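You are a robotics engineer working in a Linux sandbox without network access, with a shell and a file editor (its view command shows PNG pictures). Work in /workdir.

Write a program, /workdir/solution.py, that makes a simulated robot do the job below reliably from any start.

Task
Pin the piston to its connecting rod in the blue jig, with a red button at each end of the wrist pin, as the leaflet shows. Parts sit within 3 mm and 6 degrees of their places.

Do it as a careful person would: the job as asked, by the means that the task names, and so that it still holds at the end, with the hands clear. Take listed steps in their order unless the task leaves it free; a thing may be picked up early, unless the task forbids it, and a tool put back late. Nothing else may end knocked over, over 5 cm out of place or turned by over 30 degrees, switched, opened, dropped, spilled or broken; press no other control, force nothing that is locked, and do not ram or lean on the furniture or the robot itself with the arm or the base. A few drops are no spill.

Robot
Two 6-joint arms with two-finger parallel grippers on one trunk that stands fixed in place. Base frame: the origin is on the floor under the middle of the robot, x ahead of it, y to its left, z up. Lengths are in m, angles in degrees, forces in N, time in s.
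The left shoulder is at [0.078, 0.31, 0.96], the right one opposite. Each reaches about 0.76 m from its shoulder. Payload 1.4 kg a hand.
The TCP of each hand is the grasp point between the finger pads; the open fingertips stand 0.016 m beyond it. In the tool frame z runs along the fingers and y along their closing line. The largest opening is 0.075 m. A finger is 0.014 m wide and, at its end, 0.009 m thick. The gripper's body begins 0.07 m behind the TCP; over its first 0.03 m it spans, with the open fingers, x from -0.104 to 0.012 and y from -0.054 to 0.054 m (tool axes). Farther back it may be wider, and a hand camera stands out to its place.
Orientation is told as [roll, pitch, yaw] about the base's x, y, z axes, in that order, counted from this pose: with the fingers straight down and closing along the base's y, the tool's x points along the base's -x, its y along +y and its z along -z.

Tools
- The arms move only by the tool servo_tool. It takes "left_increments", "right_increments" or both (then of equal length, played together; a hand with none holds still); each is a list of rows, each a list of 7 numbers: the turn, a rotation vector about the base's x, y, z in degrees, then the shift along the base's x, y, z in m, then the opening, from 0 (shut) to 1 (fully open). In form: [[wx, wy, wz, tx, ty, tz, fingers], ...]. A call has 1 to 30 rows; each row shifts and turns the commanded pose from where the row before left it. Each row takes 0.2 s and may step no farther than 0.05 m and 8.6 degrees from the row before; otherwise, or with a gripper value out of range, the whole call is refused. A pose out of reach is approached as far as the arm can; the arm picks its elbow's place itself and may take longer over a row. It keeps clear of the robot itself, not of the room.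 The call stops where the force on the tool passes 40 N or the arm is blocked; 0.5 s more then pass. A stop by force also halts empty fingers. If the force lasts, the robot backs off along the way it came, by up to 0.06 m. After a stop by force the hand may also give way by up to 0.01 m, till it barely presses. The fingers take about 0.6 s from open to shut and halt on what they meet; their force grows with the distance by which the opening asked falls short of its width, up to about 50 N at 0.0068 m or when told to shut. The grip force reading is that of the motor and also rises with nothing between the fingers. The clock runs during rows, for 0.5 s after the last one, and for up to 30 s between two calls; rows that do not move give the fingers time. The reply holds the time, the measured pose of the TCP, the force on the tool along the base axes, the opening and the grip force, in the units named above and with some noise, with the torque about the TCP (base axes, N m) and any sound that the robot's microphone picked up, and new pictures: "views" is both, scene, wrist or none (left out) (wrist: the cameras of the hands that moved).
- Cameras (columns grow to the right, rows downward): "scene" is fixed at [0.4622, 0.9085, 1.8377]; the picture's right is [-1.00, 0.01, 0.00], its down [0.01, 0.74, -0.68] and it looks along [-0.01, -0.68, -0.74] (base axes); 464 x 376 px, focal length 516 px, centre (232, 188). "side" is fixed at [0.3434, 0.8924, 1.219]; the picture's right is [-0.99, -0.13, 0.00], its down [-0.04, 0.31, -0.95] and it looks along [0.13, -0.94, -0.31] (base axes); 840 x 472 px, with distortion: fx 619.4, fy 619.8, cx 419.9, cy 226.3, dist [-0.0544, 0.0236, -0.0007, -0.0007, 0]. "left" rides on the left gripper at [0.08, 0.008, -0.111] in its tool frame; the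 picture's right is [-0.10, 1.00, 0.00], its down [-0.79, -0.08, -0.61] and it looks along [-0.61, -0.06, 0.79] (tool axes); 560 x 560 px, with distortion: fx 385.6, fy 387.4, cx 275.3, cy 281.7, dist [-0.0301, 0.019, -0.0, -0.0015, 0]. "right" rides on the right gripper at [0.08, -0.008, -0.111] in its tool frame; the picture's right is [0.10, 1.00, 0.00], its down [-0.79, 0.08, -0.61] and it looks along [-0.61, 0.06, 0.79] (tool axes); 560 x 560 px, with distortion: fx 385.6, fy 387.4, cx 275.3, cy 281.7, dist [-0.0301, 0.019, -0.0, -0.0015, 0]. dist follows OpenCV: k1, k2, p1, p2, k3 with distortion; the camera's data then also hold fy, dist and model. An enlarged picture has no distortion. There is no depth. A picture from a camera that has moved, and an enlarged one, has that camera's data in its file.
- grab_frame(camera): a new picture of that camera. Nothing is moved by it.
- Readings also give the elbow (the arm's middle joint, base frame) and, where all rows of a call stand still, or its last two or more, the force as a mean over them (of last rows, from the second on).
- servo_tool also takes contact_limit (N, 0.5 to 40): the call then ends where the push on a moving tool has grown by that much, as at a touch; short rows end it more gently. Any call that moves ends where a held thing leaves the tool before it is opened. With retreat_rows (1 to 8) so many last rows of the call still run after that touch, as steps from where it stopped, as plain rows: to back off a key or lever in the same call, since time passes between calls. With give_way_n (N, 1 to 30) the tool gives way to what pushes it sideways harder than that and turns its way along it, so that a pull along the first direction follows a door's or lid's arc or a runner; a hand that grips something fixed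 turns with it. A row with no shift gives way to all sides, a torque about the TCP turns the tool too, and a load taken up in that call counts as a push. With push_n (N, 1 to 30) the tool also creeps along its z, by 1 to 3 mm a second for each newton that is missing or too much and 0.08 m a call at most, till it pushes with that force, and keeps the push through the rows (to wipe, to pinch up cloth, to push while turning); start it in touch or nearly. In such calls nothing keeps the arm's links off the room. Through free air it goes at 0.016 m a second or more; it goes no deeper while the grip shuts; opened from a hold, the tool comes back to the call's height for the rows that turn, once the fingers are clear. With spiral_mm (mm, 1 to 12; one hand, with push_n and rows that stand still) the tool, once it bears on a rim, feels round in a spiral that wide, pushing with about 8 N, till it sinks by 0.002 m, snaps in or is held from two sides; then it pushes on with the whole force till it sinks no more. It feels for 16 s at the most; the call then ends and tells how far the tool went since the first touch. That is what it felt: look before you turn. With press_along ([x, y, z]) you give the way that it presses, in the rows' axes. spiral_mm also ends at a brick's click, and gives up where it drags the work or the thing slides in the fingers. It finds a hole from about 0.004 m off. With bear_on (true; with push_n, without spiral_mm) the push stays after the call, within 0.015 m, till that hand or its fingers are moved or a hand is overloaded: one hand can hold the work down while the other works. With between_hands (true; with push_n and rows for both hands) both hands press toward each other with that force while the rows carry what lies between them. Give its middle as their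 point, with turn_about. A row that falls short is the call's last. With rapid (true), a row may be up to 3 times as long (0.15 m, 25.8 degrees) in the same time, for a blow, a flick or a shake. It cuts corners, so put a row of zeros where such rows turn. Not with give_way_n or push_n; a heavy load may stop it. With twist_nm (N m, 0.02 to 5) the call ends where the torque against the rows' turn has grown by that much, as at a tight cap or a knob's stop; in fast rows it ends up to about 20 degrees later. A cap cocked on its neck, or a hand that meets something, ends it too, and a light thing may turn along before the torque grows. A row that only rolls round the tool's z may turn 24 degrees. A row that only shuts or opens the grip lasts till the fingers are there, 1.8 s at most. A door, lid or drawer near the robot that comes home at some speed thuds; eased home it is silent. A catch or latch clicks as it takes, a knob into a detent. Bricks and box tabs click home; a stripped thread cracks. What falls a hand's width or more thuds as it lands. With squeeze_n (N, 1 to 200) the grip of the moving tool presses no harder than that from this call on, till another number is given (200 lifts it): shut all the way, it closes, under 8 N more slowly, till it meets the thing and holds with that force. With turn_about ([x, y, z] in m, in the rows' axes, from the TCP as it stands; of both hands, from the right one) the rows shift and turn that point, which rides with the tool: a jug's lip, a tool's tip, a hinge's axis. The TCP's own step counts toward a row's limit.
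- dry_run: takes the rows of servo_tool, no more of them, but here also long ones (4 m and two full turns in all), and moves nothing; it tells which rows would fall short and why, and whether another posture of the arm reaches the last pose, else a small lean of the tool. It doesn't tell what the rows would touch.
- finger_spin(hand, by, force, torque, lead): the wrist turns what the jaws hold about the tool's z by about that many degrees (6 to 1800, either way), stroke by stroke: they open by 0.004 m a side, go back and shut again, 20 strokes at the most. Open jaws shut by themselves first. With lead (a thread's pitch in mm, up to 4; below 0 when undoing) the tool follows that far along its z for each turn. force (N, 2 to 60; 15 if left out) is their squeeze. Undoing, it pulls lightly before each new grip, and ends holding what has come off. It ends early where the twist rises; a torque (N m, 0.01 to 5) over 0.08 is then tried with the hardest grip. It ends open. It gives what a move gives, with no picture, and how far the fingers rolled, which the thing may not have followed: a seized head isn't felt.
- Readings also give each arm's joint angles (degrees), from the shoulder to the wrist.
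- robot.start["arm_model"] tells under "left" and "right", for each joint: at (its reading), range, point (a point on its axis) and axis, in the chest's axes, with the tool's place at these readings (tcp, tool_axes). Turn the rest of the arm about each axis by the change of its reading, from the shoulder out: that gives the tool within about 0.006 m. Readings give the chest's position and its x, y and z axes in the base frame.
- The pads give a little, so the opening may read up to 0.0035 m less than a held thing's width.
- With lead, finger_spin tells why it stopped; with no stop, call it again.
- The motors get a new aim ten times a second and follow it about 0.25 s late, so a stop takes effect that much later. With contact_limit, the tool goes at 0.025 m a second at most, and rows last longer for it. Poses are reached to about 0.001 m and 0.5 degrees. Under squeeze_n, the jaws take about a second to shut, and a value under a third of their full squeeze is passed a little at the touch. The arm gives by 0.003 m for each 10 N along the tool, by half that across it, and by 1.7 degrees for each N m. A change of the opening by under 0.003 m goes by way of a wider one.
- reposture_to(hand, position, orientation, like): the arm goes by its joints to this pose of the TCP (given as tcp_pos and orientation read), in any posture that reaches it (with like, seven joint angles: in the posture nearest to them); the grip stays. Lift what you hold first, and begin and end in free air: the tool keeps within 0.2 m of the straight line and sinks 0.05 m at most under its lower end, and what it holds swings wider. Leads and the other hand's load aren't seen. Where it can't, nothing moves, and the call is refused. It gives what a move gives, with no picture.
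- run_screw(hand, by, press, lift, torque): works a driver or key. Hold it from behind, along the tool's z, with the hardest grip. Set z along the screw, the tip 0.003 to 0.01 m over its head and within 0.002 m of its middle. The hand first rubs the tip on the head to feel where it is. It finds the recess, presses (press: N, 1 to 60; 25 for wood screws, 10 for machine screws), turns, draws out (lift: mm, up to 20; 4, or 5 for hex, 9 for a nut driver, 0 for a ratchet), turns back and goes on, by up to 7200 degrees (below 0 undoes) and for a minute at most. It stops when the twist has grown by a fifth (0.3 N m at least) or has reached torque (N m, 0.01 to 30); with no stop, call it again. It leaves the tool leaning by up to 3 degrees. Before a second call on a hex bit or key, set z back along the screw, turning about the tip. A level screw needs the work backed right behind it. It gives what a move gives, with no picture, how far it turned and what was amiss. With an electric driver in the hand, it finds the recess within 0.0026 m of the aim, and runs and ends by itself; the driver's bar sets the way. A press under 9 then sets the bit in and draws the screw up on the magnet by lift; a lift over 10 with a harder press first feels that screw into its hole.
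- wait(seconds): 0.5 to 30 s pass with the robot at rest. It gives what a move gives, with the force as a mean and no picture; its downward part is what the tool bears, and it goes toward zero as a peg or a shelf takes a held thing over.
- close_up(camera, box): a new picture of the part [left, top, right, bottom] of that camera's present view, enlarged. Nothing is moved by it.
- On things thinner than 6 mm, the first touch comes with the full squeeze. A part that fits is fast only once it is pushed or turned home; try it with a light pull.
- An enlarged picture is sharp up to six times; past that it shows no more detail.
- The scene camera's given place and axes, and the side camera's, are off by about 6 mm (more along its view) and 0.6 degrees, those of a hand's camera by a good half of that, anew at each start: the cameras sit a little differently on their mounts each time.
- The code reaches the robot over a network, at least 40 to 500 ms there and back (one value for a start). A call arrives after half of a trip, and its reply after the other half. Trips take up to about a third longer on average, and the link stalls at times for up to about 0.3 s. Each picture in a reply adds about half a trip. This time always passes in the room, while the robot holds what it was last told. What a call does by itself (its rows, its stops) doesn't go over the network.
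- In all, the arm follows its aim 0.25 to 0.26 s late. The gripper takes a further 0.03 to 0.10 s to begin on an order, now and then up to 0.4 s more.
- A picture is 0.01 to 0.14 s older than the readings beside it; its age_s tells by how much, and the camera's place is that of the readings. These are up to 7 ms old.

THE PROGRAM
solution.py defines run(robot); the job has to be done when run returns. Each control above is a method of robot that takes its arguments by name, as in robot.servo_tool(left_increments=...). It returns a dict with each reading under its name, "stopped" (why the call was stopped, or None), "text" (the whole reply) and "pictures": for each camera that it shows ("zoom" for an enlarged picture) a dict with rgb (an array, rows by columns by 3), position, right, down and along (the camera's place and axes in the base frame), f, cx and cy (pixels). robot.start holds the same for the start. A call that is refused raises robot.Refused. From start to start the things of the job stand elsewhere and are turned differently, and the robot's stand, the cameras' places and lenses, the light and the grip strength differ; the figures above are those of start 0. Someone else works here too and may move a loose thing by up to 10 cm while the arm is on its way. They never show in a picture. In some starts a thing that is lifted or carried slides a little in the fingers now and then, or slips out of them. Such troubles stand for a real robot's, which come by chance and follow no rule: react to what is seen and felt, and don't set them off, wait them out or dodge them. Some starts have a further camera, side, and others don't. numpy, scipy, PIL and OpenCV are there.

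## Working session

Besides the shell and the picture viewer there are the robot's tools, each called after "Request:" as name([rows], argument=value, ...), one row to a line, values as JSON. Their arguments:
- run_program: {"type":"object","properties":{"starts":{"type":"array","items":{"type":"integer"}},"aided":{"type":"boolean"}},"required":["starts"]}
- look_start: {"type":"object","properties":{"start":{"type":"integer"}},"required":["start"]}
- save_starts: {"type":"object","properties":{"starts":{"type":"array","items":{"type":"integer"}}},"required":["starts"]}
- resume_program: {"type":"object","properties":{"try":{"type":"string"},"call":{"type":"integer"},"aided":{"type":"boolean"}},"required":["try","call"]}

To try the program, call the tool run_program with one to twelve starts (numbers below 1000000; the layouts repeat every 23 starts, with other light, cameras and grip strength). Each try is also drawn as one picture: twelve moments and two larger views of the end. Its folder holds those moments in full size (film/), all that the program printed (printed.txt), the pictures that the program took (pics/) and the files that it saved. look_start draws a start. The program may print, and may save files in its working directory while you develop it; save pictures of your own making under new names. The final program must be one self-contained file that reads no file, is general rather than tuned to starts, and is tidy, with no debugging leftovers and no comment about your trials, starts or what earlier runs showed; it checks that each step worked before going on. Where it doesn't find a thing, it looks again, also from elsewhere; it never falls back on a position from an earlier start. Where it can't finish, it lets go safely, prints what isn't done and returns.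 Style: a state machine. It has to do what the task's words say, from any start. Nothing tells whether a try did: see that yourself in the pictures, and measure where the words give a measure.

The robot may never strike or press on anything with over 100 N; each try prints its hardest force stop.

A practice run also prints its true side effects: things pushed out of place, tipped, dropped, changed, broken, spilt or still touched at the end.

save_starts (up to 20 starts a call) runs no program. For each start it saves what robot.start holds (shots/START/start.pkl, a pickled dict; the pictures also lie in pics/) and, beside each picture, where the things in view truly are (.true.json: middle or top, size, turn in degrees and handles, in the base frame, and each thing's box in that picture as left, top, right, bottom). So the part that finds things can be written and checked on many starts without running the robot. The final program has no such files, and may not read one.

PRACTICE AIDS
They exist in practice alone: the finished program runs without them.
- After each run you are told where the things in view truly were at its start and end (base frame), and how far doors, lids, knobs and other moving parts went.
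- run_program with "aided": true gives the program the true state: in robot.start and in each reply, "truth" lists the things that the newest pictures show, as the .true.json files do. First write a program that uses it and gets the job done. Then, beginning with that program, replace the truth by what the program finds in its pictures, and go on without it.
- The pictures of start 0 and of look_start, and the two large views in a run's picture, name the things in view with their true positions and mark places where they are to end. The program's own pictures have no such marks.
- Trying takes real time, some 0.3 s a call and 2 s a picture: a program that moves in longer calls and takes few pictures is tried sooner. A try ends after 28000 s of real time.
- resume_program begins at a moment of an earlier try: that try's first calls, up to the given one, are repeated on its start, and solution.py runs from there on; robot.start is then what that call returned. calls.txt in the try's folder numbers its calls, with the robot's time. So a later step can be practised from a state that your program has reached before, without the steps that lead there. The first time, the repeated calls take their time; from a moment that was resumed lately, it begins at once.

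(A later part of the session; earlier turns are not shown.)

Request:
run_program(starts=[261,263,265,266,272,278,279,281])

```text
start 261: the program ran to its end; ended at 1084 s after 294 calls; force stops 0; side effects: none; picture: runs/051_start261/film.png
truly, at the start (base frame, m): red pin button middle [0.48, 0.198, 0.739], turned 44.0 degrees; forged piston middle [0.347, 0.348, 0.781], turned 36.0 degrees; bushed connecting rod middle [0.358, -0.119, 0.742], turned -154.0 degrees; steel wrist pin middle [0.421, 0.088, 0.761], turned -10.0 degrees; red pin button middle [0.399, 0.002, 0.742], turned 65.0 degrees; scrap tray middle [0.376, 0.451, 0.744], turned -94.0 degrees; rusty gear middle [0.525, 0.47, 0.764], turned -90.0 degrees; gear carton middle [0.525, 0.47, 0.74], turned -90.0 degrees; black cover nut middle [0.457, 0.577, 0.827], turned -90.0 degrees; piston leaflet middle [0.72, 0.086, 0.863], turned -78.0 degrees; black cover nut middle [0.492, 0.577, 0.827], turned -90.0 degrees
truly, at the end (base frame, m): red pin button middle [0.515, 0.074, 0.754], turned 134.0 degrees; forged piston middle [0.515, 0.083, 0.795], turned -90.0 degrees; bushed connecting rod middle [0.514, -0.009, 0.794], turned -90.0 degrees; steel wrist pin middle [0.514, 0.074, 0.795], turned 48.0 degrees; red pin button middle [0.399, 0.002, 0.742], turned 65.0 degrees; scrap tray middle [0.376, 0.451, 0.744], turned -94.0 degrees; black cover nut middle [0.457, 0.577, 0.827], turned -90.0 degrees; black cover nut middle [0.492, 0.577, 0.827], turned -90.0 degrees; rusty gear middle [0.525, 0.47, 0.764], turned -90.0 degrees; gear carton middle [0.525, 0.47, 0.74], turned -90.0 degrees; gold pump cover middle [0.475, 0.62, 0.814], turned -90.0 degrees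; blue gear housing middle [0.475, 0.62, 0.792], turned -90.0 degrees
test ['drop', 3, 0, 'grip']
Setback: the piston has moved.
Setback: test drop.
Setback: no grip that is within reach leads to the jig.
Setback: no grip that is within reach leads to the jig.
Setback: no grip that is within reach leads to the jig.
Setback: no grip that is within reach leads to the jig.
Setback: no grip that is within reach leads to the jig.
Setback: no grip that is within reach leads to the jig.

start 263: the program ran to its end; ended at 1546 s after 463 calls; force stops 0; side effects: none; picture: runs/051_start263/film.png
truly, at the start (base frame, m): red pin button middle [0.317, 0.068, 0.739], turned 22.0 degrees; forged piston middle [0.379, 0.307, 0.759], turned 53.0 degrees; bushed connecting rod middle [0.479, -0.334, 0.742], turned -128.0 degrees; steel wrist pin middle [0.32, -0.094, 0.761], turned -40.0 degrees; red pin button middle [0.366, -0.125, 0.739], turned -169.0 degrees
truly, at the end (base frame, m): red pin button middle [0.565, 0.024, 0.848], turned 111.0 degrees; forged piston middle [0.564, 0.034, 0.795], turned -90.0 degrees; bushed connecting rod middle [0.564, -0.057, 0.794], turned -90.0 degrees; steel wrist pin middle [0.564, 0.026, 0.795], turned 67.0 degrees; red pin button middle [0.564, 0.025, 0.754], turned 90.0 degrees; scrap tray middle [0.44, 0.434, 0.744], turned -102.0 degrees; black cover nut middle [0.507, 0.527, 0.827], turned -90.0 degrees; black cover nut middle [0.542, 0.527, 0.827], turned -90.0 degrees; gold pump cover middle [0.525, 0.571, 0.814], turned -90.0 degrees; rusty gear middle [0.575, 0.42, 0.764], turned -90.0 degrees; blue gear housing middle [0.525, 0.571, 0.792], turned -90.0 degrees; gear carton middle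 [0.575, 0.42, 0.74], turned -90.0 degrees; black cover nut middle [0.525, 0.616, 0.827], turned -90.0 degrees
test ['drop', 4, 0, 'grip']
Setback: the right arm was stopped: stopped in row 1 (right hand): the held thing left the tool; the commanded pose is now the measured one.
Setback: test drop.
Setback: no button sits in the top of the bore.
Setback: no grip that is within reach leads to the jig.
Setback: no grip that is within reach leads to the jig.
Setback: no grip that is within reach leads to the jig.
Setback: no grip that is within reach leads to the jig.
Setback: no grip that is within reach leads to the jig.

start 265: the program ran to its end; ended at 578 s after 154 calls; force stops 0; side effects: none; picture: runs/051_start265/film.png
truly, at the start (base frame, m): red pin button middle [0.362, 0.197, 0.739], turned -117.0 degrees; forged piston middle [0.586, 0.22, 0.781], turned 82.0 degrees; bushed connecting rod middle [0.369, -0.124, 0.742], turned -24.0 degrees; steel wrist pin middle [0.359, 0.039, 0.761], turned -90.0 degrees; red pin button middle [0.448, -0.004, 0.739], turned 125.0 degrees; scrap tray middle [0.425, 0.48, 0.744], turned -90.0 degrees
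truly, at the end (base frame, m): red pin button middle [0.565, 0.125, 0.754], turned -176.0 degrees; forged piston middle [0.586, 0.22, 0.781], turned 82.0 degrees; bushed connecting rod middle [0.369, -0.124, 0.742], turned -24.0 degrees; steel wrist pin middle [0.359, 0.039, 0.761], turned -90.0 degrees; red pin button middle [0.448, -0.004, 0.739], turned 125.0 degrees; scrap tray middle [0.425, 0.48, 0.744], turned -90.0 degrees; black cover nut middle [0.507, 0.627, 0.827], turned -90.0 degrees
test ['drop', 4, 0, 'grip']
Setback: no grip that is within reach leads to the jig.
Setback: no grip that is within reach leads to the jig.
Setback: no grip that is within reach leads to the jig.
Setback: no grip that is within reach leads to the jig.
Setback: no grip that is within reach leads to the jig.
Setback: no grip that is within reach leads to the jig.
Setback: no grip that is within reach leads to the jig.

start 266: the program ran to its end; ended at 1408 s after 446 calls; force stops 0; side effects: none; picture: runs/051_start266/film.png
truly, at the start (base frame, m): red pin button middle [0.291, 0.034, 0.739], turned -58.0 degrees; forged piston middle [0.485, 0.189, 0.759], turned 174.0 degrees; bushed connecting rod middle [0.439, -0.256, 0.742], turned 135.0 degrees; steel wrist pin middle [0.436, 0.004, 0.761], turned -46.0 degrees; red pin button middle [0.435, -0.082, 0.739], turned 154.0 degrees; scrap tray middle [0.375, 0.38, 0.744], turned -90.0 degrees; rusty gear middle [0.525, 0.42, 0.764], turned -90.0 degrees; gear carton middle [0.525, 0.42, 0.74], turned -90.0 degrees
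truly, at the end (base frame, m): red pin button middle [0.514, 0.025, 0.754], turned -68.0 degrees; forged piston middle [0.514, 0.033, 0.795], turned -91.0 degrees; bushed connecting rod middle [0.514, -0.057, 0.794], turned -90.0 degrees; steel wrist pin middle [0.514, 0.025, 0.795], turned 65.0 degrees; red pin button middle [0.514, 0.025, 0.835], turned 89.0 degrees; scrap tray middle [0.375, 0.38, 0.744], turned -90.0 degrees; black cover nut middle [0.457, 0.527, 0.827], turned -90.0 degrees; black cover nut middle [0.492, 0.527, 0.827], turned -90.0 degrees; rusty gear middle [0.525, 0.42, 0.764], turned -90.0 degrees; gold pump cover middle [0.475, 0.57, 0.814], turned -90.0 degrees; blue gear housing middle [0.475, 0.57, 0.792], turned -90.0 degrees; gear carton middle [0.525, 0.42, 0.74], turned -90.0 degrees; black cover nut middle [0.475, 0.616, 0.827], turned -90.0 degrees
test ['drop', 3, 0, 'grip']
Setback: the piston has moved.
Setback: the rod does not sit right.
Setback: test drop.
The piston is pinned to its rod, with a button at each end.

start 272: the program ran to its end; ended at 1041 s after 300 calls; force stops 0; side effects: new rod is still touched; picture: runs/051_start272/film.png
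truly, at the start (base frame, m): red pin button middle [0.302, -0.028, 0.739], turned -106.0 degrees; forged piston middle [0.379, 0.22, 0.759], turned -143.0 degrees; bushed connecting rod middle [0.394, -0.337, 0.742], turned 0.0 degrees; steel wrist pin middle [0.439, 0.028, 0.761], turned -97.0 degrees; red pin button middle [0.383, -0.155, 0.739], turned -80.0 degrees; scrap tray middle [0.375, 0.331, 0.744], turned -90.0 degrees
truly, at the end (base frame, m): red pin button middle [0.514, -0.025, 0.754], turned -159.0 degrees; forged piston middle [0.514, -0.016, 0.795], turned -90.0 degrees; bushed connecting rod middle [0.321, -0.244, 0.861], turned -79.0 degrees; steel wrist pin middle [0.439, 0.028, 0.761], turned -97.0 degrees; red pin button middle [0.383, -0.155, 0.739], turned -80.0 degrees; scrap tray middle [0.375, 0.331, 0.744], turned -90.0 degrees; black cover nut middle [0.457, 0.477, 0.827], turned -90.0 degrees; black cover nut middle [0.492, 0.477, 0.827], turned -90.0 degrees; gold pump cover middle [0.475, 0.52, 0.814], turned -90.0 degrees; blue gear housing middle [0.475, 0.52, 0.792], turned -90.0 degrees; black cover nut middle [0.475, 0.566, 0.827], turned -90.0 degrees; rusty gear middle [0.525, 0.37, 0.764], turned -90.0 degrees; gear carton middle [0.525, 0.37, 0.74], turned -90.0 degrees
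test ['drop', 4, 0, 'grip']
Setback: the right arm was stopped: stopped in row 18 (right hand): the held thing left the tool; the commanded pose is now the measured one.
Setback: the right arm cannot reach its aim.
Setback: the rod has turned in the fingers.
Setback: no grip that is within reach leads to the jig.
Setback: the right arm has no free way.
Setback: the right arm has no free way.
Setback: the right arm has no free way.

start 278: the program ran to its end; ended at 2201 s after 701 calls; force stops 0; side effects: none; picture: runs/051_start278/film.png
truly, at the start (base frame, m): red pin button middle [0.409, 0.08, 0.739], turned -90.0 degrees; forged piston middle [0.439, 0.295, 0.781], turned 23.0 degrees; bushed connecting rod middle [0.537, -0.304, 0.742], turned -43.0 degrees; steel wrist pin middle [0.561, 0.123, 0.761], turned 3.0 degrees; red pin button middle [0.448, -0.077, 0.743], turned -38.0 degrees; scrap tray middle [0.474, 0.392, 0.744], turned -93.0 degrees
truly, at the end (base frame, m): red pin button middle [0.614, 0.025, 0.754], turned -95.0 degrees; forged piston middle [0.614, 0.034, 0.795], turned -90.0 degrees; bushed connecting rod middle [0.615, -0.057, 0.794], turned -89.0 degrees; steel wrist pin middle [0.613, 0.026, 0.795], turned 22.0 degrees; red pin button middle [0.613, 0.025, 0.835], turned -10.0 degrees; scrap tray middle [0.473, 0.404, 0.744], turned -93.0 degrees; black cover nut middle [0.557, 0.527, 0.827], turned -90.0 degrees; black cover nut middle [0.592, 0.527, 0.827], turned -90.0 degrees
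test ['off', [0, 4.5], 'grip']
Setback: the button has moved.
Setback: the piston did not find its way in.
Setback: the piston did not find its way in.
Setback: the piston did not find its way in.
Setback: the left arm was stopped: stopped in row 23 (left hand): the held thing left the tool; the commanded pose is now the measured one.
The piston is pinned to its rod, with a button at each end.

start 279: the program ran to its end; ended at 573 s after 157 calls; force stops 0; side effects: none; picture: runs/051_start279/film.png
truly, at the start (base frame, m): red pin button middle [0.331, 0.162, 0.739], turned 8.0 degrees; forged piston middle [0.58, 0.239, 0.781], turned 114.0 degrees; bushed connecting rod middle [0.368, -0.158, 0.742], turned -80.0 degrees; steel wrist pin middle [0.472, 0.071, 0.761], turned -62.0 degrees; red pin button middle [0.337, -0.001, 0.739], turned -111.0 degrees; scrap tray middle [0.425, 0.43, 0.744], turned -90.0 degrees
truly, at the end (base frame, m): red pin button middle [0.331, 0.162, 0.739], turned 8.0 degrees; forged piston middle [0.58, 0.239, 0.781], turned 114.0 degrees; bushed connecting rod middle [0.368, -0.158, 0.742], turned -80.0 degrees; steel wrist pin middle [0.472, 0.071, 0.761], turned -62.0 degrees; red pin button middle [0.565, 0.076, 0.754], turned 2.0 degrees; scrap tray middle [0.425, 0.43, 0.744], turned -90.0 degrees; black cover nut middle [0.507, 0.577, 0.827], turned -90.0 degrees; black cover nut middle [0.542, 0.577, 0.827], turned -90.0 degrees; rusty gear middle [0.575, 0.47, 0.764], turned -90.0 degrees
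test ['drop', 3, 0, 'grip']
Setback: no grip that is within reach leads to the jig.
Setback: no grip that is within reach leads to the jig.
Setback: no grip that is within reach leads to the jig.
Setback: no grip that is within reach leads to the jig.
Setback: no grip that is within reach leads to the jig.
Setback: no grip that is within reach leads to the jig.
Setback: no grip that is within reach leads to the jig.

start 281: the program ran to its end; ended at 1228 s after 336 calls; force stops 0; side effects: none; picture: runs/051_start281/film.png
truly, at the start (base frame, m): red pin button middle [0.306, 0.039, 0.739], turned 116.0 degrees; forged piston middle [0.428, 0.379, 0.759], turned 143.0 degrees; bushed connecting rod middle [0.451, -0.224, 0.742], turned 1.0 degrees; steel wrist pin middle [0.345, 0.065, 0.742], turned -104.0 degrees; red pin button middle [0.358, -0.085, 0.739], turned 52.0 degrees; scrap tray middle [0.346, 0.473, 0.744], turned -160.0 degrees
truly, at the end (base frame, m): red pin button middle [0.306, 0.039, 0.739], turned 116.0 degrees; forged piston middle [0.565, 0.084, 0.795], turned -90.0 degrees; bushed connecting rod middle [0.564, -0.007, 0.794], turned -90.0 degrees; steel wrist pin middle [0.343, 0.074, 0.742], turned -102.0 degrees; red pin button middle [0.565, 0.075, 0.754], turned 22.0 degrees; scrap tray middle [0.346, 0.473, 0.744], turned -160.0 degrees; black cover nut middle [0.507, 0.577, 0.827], turned -90.0 degrees; black cover nut middle [0.542, 0.577, 0.827], turned -90.0 degrees; rusty gear middle [0.575, 0.47, 0.764], turned -90.0 degrees; gold pump cover middle [0.525, 0.62, 0.814], turned -90.0 degrees; gear carton middle [0.575, 0.47, 0.74], turned -90.0 degrees
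test ['drop', 4, 0, 'grip']
Setback: the right arm was stopped: stopped in row 14 (right hand): the held thing left the tool; the commanded pose is now the measured one.
Setback: no grip that is within reach leads to the jig.
Setback: no grip that is within reach leads to the jig.
Setback: no grip that is within reach leads to the jig.
Setback: no grip that is within reach leads to the jig.
Setback: no grip that is within reach leads to the jig.
Setback: no grip that is within reach leads to the jig.
```

```bash
cd /workdir; ls; wc -l src/*; cat dev/mk.sh; ls runs | tail -20
```

```text
__pycache__
dev
pics
runs
shots
solution.py
src
start0
   219 src/10_geom.py
    94 src/20_shapes.py
   364 src/30_fit.py
   182 src/35_find.py
    80 src/40_kin.py
   189 src/45_arm.py
   333 src/50_world.py
   253 src/60_plan.py
   470 src/70_job.py
  2184 total
#!/bin/bash
# mk.sh 'json options'  -> dev build;  mk.sh final -> clean build
cd /workdir
if [ "$1" = final ]; then cat src/[0-9]*.py > solution.py; else (cat src/[0-9]*.py; echo; echo "OPTIONS=${1:-{\}}"; cat dev/wrap.py) > solution.py; fi
python3 -m py_compile solution.py && echo built $(wc -l < solution.py) $1
047_start248
047_start249
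047_start252
049_start237
050_start253
050_start254
050_start255
050_start256
050_start257
050_start258
050_start259
050_start260
051_start261
051_start263
051_start265
051_start266
051_start272
051_start278
051_start279
051_start281
```

```bash
cd /workdir; cat src/70_job.py
```

```text
# ---------------------------------------------------------------- the job

class Step:
    """One picture of the leaflet. Lengths are in mm, from the part's final place back along its way in.

    The part's nose meets its hole at the depth mouth, shy of the jig's back stop, and the fingers open at the depth release."""

    def __init__(self, text, kind, in_piston, height, way, nose, mouth, release, leeway, shy=0.0):
        self.text, self.kind, self.in_piston, self.way = text, kind, in_piston, way
        self.height, self.nose, self.mouth, self.release, self.shy = np.array([height, nose, mouth, release, shy]) * MM
        self.leeway = np.array(leeway) * MM


STEPS = [Step('the first button on the peg', BUTTON, False, 24, Z, 9, 8.9, 0, (5, 5, 2.2)),
         Step('the piston over that button', PISTON, False, 64.8, Z, 49.8, 18, 0, (5, 5, 3), 1.6),
         Step('the rod between the bosses', ROD, True, 0, X, 0, 36.4, 0, (2, 2, 3)),
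         Step('the pin through piston and rod', PIN, True, -0.3, Z, 31.5, 81.6, 42, (5, 5, 21)),
         Step('the second button on the pin', BUTTON, True, 40.2, Z, 9, 18.6, 13.5, (5, 5, 2))]
ON_THE_EYE = 0.043  # the depth at which the pin is held up by a rod that is out of line
PATIENCE = 10  # setbacks that are borne in one step


class Job:
    """A state machine: each state is a method that returns the next one."""

    def __init__(self, robot):
        self.world = World(robot)
        self.planner = Planner(self.world)
        self.fitted, self.part, self.stuck_pin, self.arm = [], None, None, self.world.arms[0]
        self.leg = self.taken_at = self.left_at = None
        self.shunned, self.lookouts, self.reviewed = [], [], False
        self.surveys = self.searches = self.pushes = self.parkings = self.fumbles = 0
        self.setbacks = [0] * (len(STEPS) + 1)

    def run(self, state):
        while state:
            state = self.attempt(state)

    def attempt(self, state):
        try:
            return state()
        except (Setback, self.world.robot.Refused, np.linalg.LinAlgError) as trouble:
            print(f'Setback: {trouble}.')
            self.setbacks[len(self.fitted)] += 1
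            if state == self.finish or max(self.setbacks) > PATIENCE + 2:
                return self.report
            return self.give_up if max(self.setbacks) >= PATIENCE else self.recover

    @property
    def step(self):
        return STEPS[len(self.fitted)]

    def place(self, step, depth=0.0):
        """Where the step's part belongs, drawn back by depth."""
        T = jig = self.world.jig.T
        if step.in_piston:
            T = nearest(PISTON, jig, self.fitted[1].T)
        return pose(apply(T, step.height * Z), (jig if step.kind is ROD else T)[:3, :3]) @ pose(depth * step.way)

    def offset(self, step, part):
        """How far the part still has to go, how far its nose is off its way, and its tilt."""
        goal = self.place(step)
        T = inv(goal) @ nearest(step.kind, goal, part.T)
        nose = apply(T, -step.nose * step.way) + step.nose * step.way
        depth = nose @ step.way
        return depth, nose - depth * step.way, np.degrees(np.linalg.norm(rotvec(T[:3, :3])))

    def inserted(self, short=0.003):
        depth, aside, _ = self.offset(self.step, self.part)
        return depth < self.step.mouth + short and np.linalg.norm(aside) < (0.04 if self.part.kind is ROD else 0.01)

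    def gauge(self, step, part, views):
        """How far a part that was let go in the bore still has to sink."""
        part.value = self.place(step)
        self.world.correct(views)
        self.world.likeliest(part, [self.place(step, depth) for depth in np.arange(0, step.mouth, 0.0015)], views)
        return self.offset(step, part)[0]

    def capped(self, view, depth):
        """Whether a button fills the top of the bore, and does not stand out of it if it is thought to be flush."""
        top = self.place(STEPS[-1], STEPS[-1].nose)[:3, 3]
        away = heading(top - view.camera.p)
        face, beyond = top + ring(circle(0.007, 8), 0), top + ring(circle(0.014, 5, span=(away - 25, away + 25)), 0.003)
        fills, stands_out = (view.sample(view.colour('red'), view.project(points)) for points in (face, beyond))
        return fills.mean() > 0.6 and (depth > 0.003 or (view.sees(beyond) & (stands_out < 0.5)).sum() > 3)

    def accept(self):
        self.part.fitted = True
        self.fitted.append(self.part)
        self.parkings, self.pushes, self.shunned, self.lookouts = 0, 0, [], []

    def route(self, part):
        step = self.step
        entry = self.place(step, step.mouth + 0.012)[:3, 3] - self.place(step, step.release)[:3, 3]
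        return self.planner.route(part, self.place(step, step.release), entry, self.shunned)

    # ------------------------------------------------------------ moves and looks

    def take_stance(self, arm, spot):
        q = arm.solve(stance(arm, *spot))[0]
        if abs(arm.q - q).max() > 0.05:
            arm.follow(self.planner.way(arm, q)[0] if self.world.ground else [q], opening=FULL_OPENING)

    def go(self, arm, q, opening=None):
        """Take the arm to a joint position through free air, with the other arm out of the way."""
        other = self.world.other(arm)
        stations, lack = self.planner.way(arm, q)
        if other.held is None and (lack > 0.004 or overlap(self.planner.bulk(arm, q), other.balls(other.q)) < 0.08):
            self.take_stance(other, REST)
            stations, lack = self.planner.way(arm, q)
        if lack > 0.025:
            raise Setback(f'the {arm.side} arm has no free way')
        arm.follow(stations, 30 if arm.held is None else 22, opening)

    def go_to(self, arm, T, opening=None):
        q, margin = arm.solve(T)
        if margin < 0:
            raise Setback(f'the {arm.side} arm cannot reach its aim')
        self.go(arm, q, opening)

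    def approach(self, T):
        """Bring the open fingers to T, and shun that grip if something is in their way."""
        arm = self.arm
        self.shunned.append((arm, T))
        arm.nudge(T)
        if arm.touching and arm.hand.p[2] > T[2, 3] + 0.007:
            raise Setback(f'the {arm.side} fingers have landed on something')
        self.shunned.pop()

    def see(self, *views):
        part, before = self.part, self.part.value
        self.world.doubt(part)
        if part in self.world.look(*views):
            raise Setback(f'the {part.kind.name} is not where it was expected')
        if part.parent and np.linalg.norm(gap(before, nearest(part.kind, before, part.value))[3:]) > np.radians(18):
            raise Setback(f'the {part.kind.name} has turned in the fingers')

    def post(self, arm, busy):
        """Aim a free hand's camera at the place where the part goes in, each time from a new side."""
        step = self.step
        depth, dip = (0.024, 58) if step.kind is ROD else (step.mouth - step.nose, 22)
        points = apply(self.place(step, depth), np.vstack([ring(circle(0.014, 6), z) for z in (0.002, 0.012)]))
        lookout = self.planner.lookout(arm, points, busy, self.lookouts[-2:], dip)
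        if lookout is not None:
            self.go(arm, lookout, FULL_OPENING)
            self.lookouts.append(arm.camera.p)

    def post_lookout(self, busy):
        """Have the other hand watch while the working arm goes through its busy positions."""
        self.post(self.world.other(self.arm), busy)
        self.see(*map(self.world.picture, self.world.arms))

    def close_ups(self):
        """Both hands' pictures of the place where the part goes in."""
        step = self.step
        focus, radius = (0.07, 0.13) if step.kind is ROD else (step.mouth - step.nose, 0.085)
        return [self.world.picture(arm, self.place(step, focus)[:3, 3], radius) for arm in self.world.arms]

    def watch(self):
        self.see(*self.close_ups())
        return self.offset(self.step, self.part)

    def aim(self, depth, shy=0.0):
        """The hand's pose that has the part on its way at this depth."""
        return nearest(self.part.kind, self.part.T, self.place(self.step, depth) @ pose(shy * X)) @ inv(self.part.value)

    def advance(self, depth, force=0.0, shy=0.0):
        """Bring the part to a depth, and press it on with a force if it is held up there."""
        step, part = self.step, self.part
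        way = self.place(step)[:3, :3] @ step.way
        self.arm.nudge(self.aim(depth, shy), -force * way, apply(inv(self.arm.hand.T), part.p - step.nose * way))
        return self.watch()

    def line_up(self, depth, tolerance):
        """Hold the part freely on its way at a depth."""
        step = self.step
        for _ in range(5):
            self.arm.nudge(self.aim(depth, step.shy))
            reached, aside, tilt = self.watch()
            if np.linalg.norm(aside - step.shy * X + (reached - depth) * (step.way == X)) < tolerance and tilt < 1.5:
                break

    def back_off(self, arm, distance=HOVER):
        joints, margins = arm.solve(np.array([backed(arm.hand.T, d * distance) for d in (0.4, 1)]))
        arm.follow(joints[margins > 0] if (margins > 0).any() else [arm.q], 12)

    def rest_part(self):
        """Leave the part's weight to what lies under it."""
        self.arm.bearing = False
        self.arm.set_fingers(0)

    def let_go(self):
        arm, part = self.arm, self.part
        self.rest_part()
        T, self.left_at, self.reviewed = part.T, arm.hand.T, False
        arm.set_fingers(min(round(arm.width) + 12, FULL_OPENING))
        arm.held = None
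        self.world.set_down(part, T, spread(2, 3))
        self.back_off(arm)

    # ------------------------------------------------------------ states

    def survey(self):
        """Look over the table with both hands' cameras."""
        world, views = self.world, []
        for arm in sorted(world.arms, key=lambda arm: arm is not self.arm):
            self.take_stance(arm, REST)
        for arm in world.arms:
            for spot in SURVEYS[self.surveys % len(SURVEYS)]:
                self.take_stance(arm, spot)
                views.append(world.snapshot(arm))
            self.take_stance(arm, REST)
        self.surveys += 1
        world.take_stock(views)
        complete = sum(thing.kind.weight > 0 for thing in world.things) == len(STEPS)
        return self.choose if complete or self.surveys > 1 else self.survey

    def choose(self):
        if len(self.fitted) == len(STEPS):
            return self.finish
        parts = [part for part in self.world.all(self.step.kind) if not part.fitted]
        self.part = max(parts, key=lambda part: abs(part.T[2, 2]), default=None)
        self.searches = 0 if self.part else self.searches + 1
        if self.part:
            return self.fetch
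        if self.step.kind is PIN and self.searches > 1 and PIN in self.world.last_seen:
            return self.presume
        raise Setback(f'no {self.step.kind.name} was found')

    def presume(self):
        """Take a pin that was lost over the bore to lie in it. No camera sees that deep, but the last button only stays up on a pin."""
        place = self.place(self.step)
        if np.linalg.norm((self.world.last_seen[PIN] - place[:3, 3])[:2]) > 0.03:
            raise Setback('no pin was found')
        print('The pin was lost over the bore and lies nowhere else: it is taken to have fallen in.')
        self.part = self.world.add(PIN, place)
        return self.review

    def fetch(self):
        world, part = self.world, self.part
        arm, grip, planned, _ = self.route(part)[0]
        self.arm = arm
        self.go_to(arm, backed(planned @ grip.T, HOVER), grip.opening)
        for distance in (0.018, 0, 0, 0, 0):
            self.see(world.picture(arm))
            seen = nearest(part.kind, planned, part.T)
            change, miss = gap(planned, seen), gap(arm.hand.T, seen @ grip.T)
            if np.linalg.norm(change[:3]) > 0.02 or np.linalg.norm(change[3:]) > 0.25:
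                raise Setback(f'the {part.kind.name} has moved')
            if (abs(miss[:3] @ arm.hand.T[:3, :3]) < np.array([1.5, 2.5, 1.5]) * MM).all():
                break
            self.approach(backed(seen @ grip.T, distance))
        arm.set_fingers(0)
        if abs(arm.width + 1.5 - grip.width) > 5:
            self.shunned.append((arm, planned @ grip.T))
            arm.set_fingers(grip.opening)
            raise Setback(f'the fingers missed the {part.kind.name}')
        self.taken_at, self.fumbles, self.pushes = arm.hand.T, 0, 0
        world.take(arm, part, seen, grip.T)
        if part.kind is ROD and self.inserted():
            self.post_lookout([arm.q])
            return self.coax if self.stuck_pin else self.centre
        arm.follow([arm.solve(moved(arm.hand.T, d * Z))[0] for d in (0.02, HOVER)], 10)
        return self.carry

    def carry(self):
        self.see(self.world.picture(self.arm))
        legs = self.route(self.part)
        self.leg = legs[0]
        return self.park if len(legs) > 1 else self.present

    def park(self):
        """Put the part down on the table so as to take it anew."""
        arm, part, T = self.arm, self.part, self.leg[3]
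        self.go_to(arm, moved(T, HOVER * Z) @ inv(part.value))
        for height in (0.015, 0.002):
            self.see(self.world.picture(arm))
            arm.nudge(moved(nearest(part.kind, part.T, T), height * Z) @ inv(part.value))
        arm.bearing = False
        arm.press(-2 * Z)
        self.let_go()
        self.parkings += 1
        if self.parkings > 4:
            raise Setback(f'the {part.kind.name} has to be put down again and again')
        self.see(self.world.picture(arm))
        return self.fetch

    def present(self):
        """Bring the part before its place, under the eye of the other arm."""
        arm, part, step = self.arm, self.part, self.step
        twin = inv(self.place(step, step.release)) @ self.leg[3]
        hands = [self.place(step, depth) @ twin @ inv(part.value) for depth in (step.mouth + 0.016, step.release)]
        hands.insert(0, moved(hands[0], 0.025 * Z))
        busy = list(arm.solve(np.array(hands))[0])
        self.go(arm, busy[0])
        self.post_lookout(busy)
        self.watch()
        self.line_up(step.mouth + 0.012, 3 * MM)
        return self.slide if step.kind is ROD else self.enter

    def enter(self):
        """Set the part's nose into its hole."""
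        step = self.step
        for force in (1.5, 2, 3, 5):
            self.line_up(step.mouth + 0.005, 1.1 * MM)
            for shy in (step.shy, 0):
                depth, aside, _ = self.advance(step.mouth - 0.001, force, shy)
                sunk, off = step.mouth - depth, np.linalg.norm(aside)
                if sunk > 2.8 * MM and off < 0.8 * MM + sunk / 2 or force > 1.5 and sunk > 1.5 * MM and off < 1.2 * MM:
                    return self.lower
        raise Setback(f'the {step.kind.name} did not find its way in')

    def lower(self):
        step, force = self.step, 0.0
        depth = self.offset(step, self.part)[0]
        while depth > step.release + (0.003 if step.release else 0.0015):
            last, aim = depth, max(depth - 0.016, step.release)
            depth = self.advance(aim, force + (aim == step.release))[0]
            force += 2 * (last - depth < 0.003)
            if force > 8:
                if step.release and depth < step.mouth - (step.mouth - step.release) / 3:
                    break
                raise Setback(f'the {step.kind.name} is stuck')
        self.let_go()
        return self.check

    def slide(self):
        """Bring the rod's eye between the bosses."""
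        self.line_up(self.step.mouth + 0.005, 1.1 * MM)
        for depth in (0.026, 0.012):
            self.line_up(depth, 3 * MM)
        return self.centre

    def centre(self):
        """Lay the rod down with its eye in line with the piston's bore."""
        for _ in range(4):
            self.arm.bearing = True
            self.line_up(0, 1.1 * MM)
            self.rest_part()
            depth, aside, _ = self.watch()
            if np.hypot(depth, aside[1]) < 1.2 * MM:
                break
        self.let_go()
        return self.check

    def coax(self):
        """Move the rod about under the pin that stands on it, till the pin drops through its eye."""
        for shift in np.vstack([(0, 0), circle(1.8, 6), circle(3.4, 9)]) * MM:
            self.arm.nudge(moved(self.aim(0), [*shift, 0]), 0 * Z)
            if self.gauge(STEPS[3], self.stuck_pin, self.close_ups()) < ON_THE_EYE - 0.008:
                break
        self.let_go()
        self.accept()
        self.part, self.stuck_pin = self.stuck_pin, None
        return self.check

    def check(self):
        step, part, views = self.step, self.part, self.close_ups()
        if step.release:
            self.gauge(step, part, views)
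        self.world.doubt(part)
        lost = part in self.world.look(*views) and not step.release
        depth, aside, tilt = self.offset(step, part)
        leeway = step.leeway * (1 + 0.25 * self.setbacks[len(self.fitted)] * (step.kind is ROD))
        absent = step is STEPS[-1] and not any(self.capped(view, depth) for view in views)
        sits = not (lost or absent) and (abs(aside + depth * step.way) < leeway).all() and tilt < 5
        if not (sits or self.reviewed) and (self.pushes or absent or not step.release):
            return self.review
        if part.kind is PIN and self.pushes > 1 and abs(depth - ON_THE_EYE) < 0.007:
            self.stuck_pin, part.fitted = part, True
            self.fitted.pop().fitted = False
            raise Setback('the pin stands on the rod')
        if absent:
            self.world.forget(part)
            raise Setback('no button sits in the top of the bore')
        if step.release and self.pushes < (3 if not sits else step is STEPS[-1]):
            return self.push
        if sits:
            self.accept()
            return self.choose
        if step is STEPS[-1] and depth < 0.011:  # too little of it is left to take hold of
            return self.finish
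        self.shunned.append((self.arm, self.left_at))
        raise Setback(f'the {part.kind.name} does not sit right')

    def review(self):
        """Look at a part that seems amiss from another side before doing anything about it."""
        self.reviewed = True
        self.post(self.arm, [self.world.other(self.arm).q])
        self.world.correct([self.world.picture(self.arm)])
        return self.check

    def push(self):
        """Press the part home with the shut fingertips."""
        arm, step, R = self.arm, self.step, self.left_at[:3, :3]
        tip = min(np.array([(6.5, 0, 16), (-9, 0, 16)]) * MM, key=lambda corner: R[2] @ corner)

        def above(height):
            top = self.offset(step, self.part)[0] + step.nose
            return pose(self.place(step, top + height)[:3, 3] - R @ tip, R)

        if self.reviewed:
            self.go_to(arm, above(HOVER))
        self.pushes, self.reviewed = self.pushes + 1, False
        arm.set_fingers(0)
        for height in (0.015, 0.004):
            arm.nudge(above(height))
            self.world.correct(self.close_ups())
        arm.nudge(above(0), -3 * Z, tip)
        arm.press(-(3 + 3 * self.pushes) * Z, tip)
        arm.press((0, 0, 0))
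        self.back_off(arm)
        arm.set_fingers(FULL_OPENING / 2)
        return self.check

    def recover(self):
        """Get the hand into free air and see where the work can go on."""
        arm, part = self.arm, self.part
        if arm.held:
            arm.set_fingers(0)
            if self.stuck_pin or arm.width < 4 and self.inserted(0.06 if self.step is STEPS[-1] else 0.003):
                self.let_go()
                return self.choose if self.stuck_pin else self.check
            if arm.width < 4:
                arm.held, arm.bearing, self.left_at = None, False, arm.hand.T
                self.world.forget(part)
        if arm.held:
            arm.bearing, self.fumbles = True, self.fumbles + 1
            if self.inserted():
                arm.nudge(self.aim(self.step.mouth + 0.012), 0 * Z)
            self.back_off(arm, 0.02)
            return self.carry if self.fumbles < 3 else self.put_back
        if self.world.ground and self.planner.clearance(arm.balls(arm.q)[:-4]) < 0.025:
            self.back_off(arm, 0.035)
        if part in self.world.things and part.missing:
            self.world.forget(part)
        return self.choose if part in self.world.things and self.setbacks[len(self.fitted)] % 3 else self.survey

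    def put_back(self):
        """Return the part to where it was taken from, by touch."""
        arm = self.arm
        self.go_to(arm, moved(self.taken_at, HOVER * Z))
        arm.bearing = False
        arm.nudge(moved(self.taken_at, 0.01 * Z), -3 * Z)
        self.let_go()
        self.shunned.append((arm, self.taken_at))
        self.world.forget(self.part)
        return self.survey if max(self.setbacks) < PATIENCE else self.finish

    def give_up(self):
        if self.arm.held and (self.arm.width < 4 or self.inserted()):
            self.let_go()
        return self.put_back if self.arm.held else self.finish

    def finish(self):
        """Take both hands clear of the work."""
        for arm in sorted(self.world.arms, key=lambda arm: arm is not self.arm):
            self.take_stance(arm, REST)
        return self.report

    def report(self):
        left = [step.text for step in STEPS[len(self.fitted):]]
        print('Not done: ' + '; '.join(left) + '.' if left else 'The piston is pinned to its rod, with a button at each end.')


def run(robot):
    job = Job(robot)
    job.run(job.survey)
```

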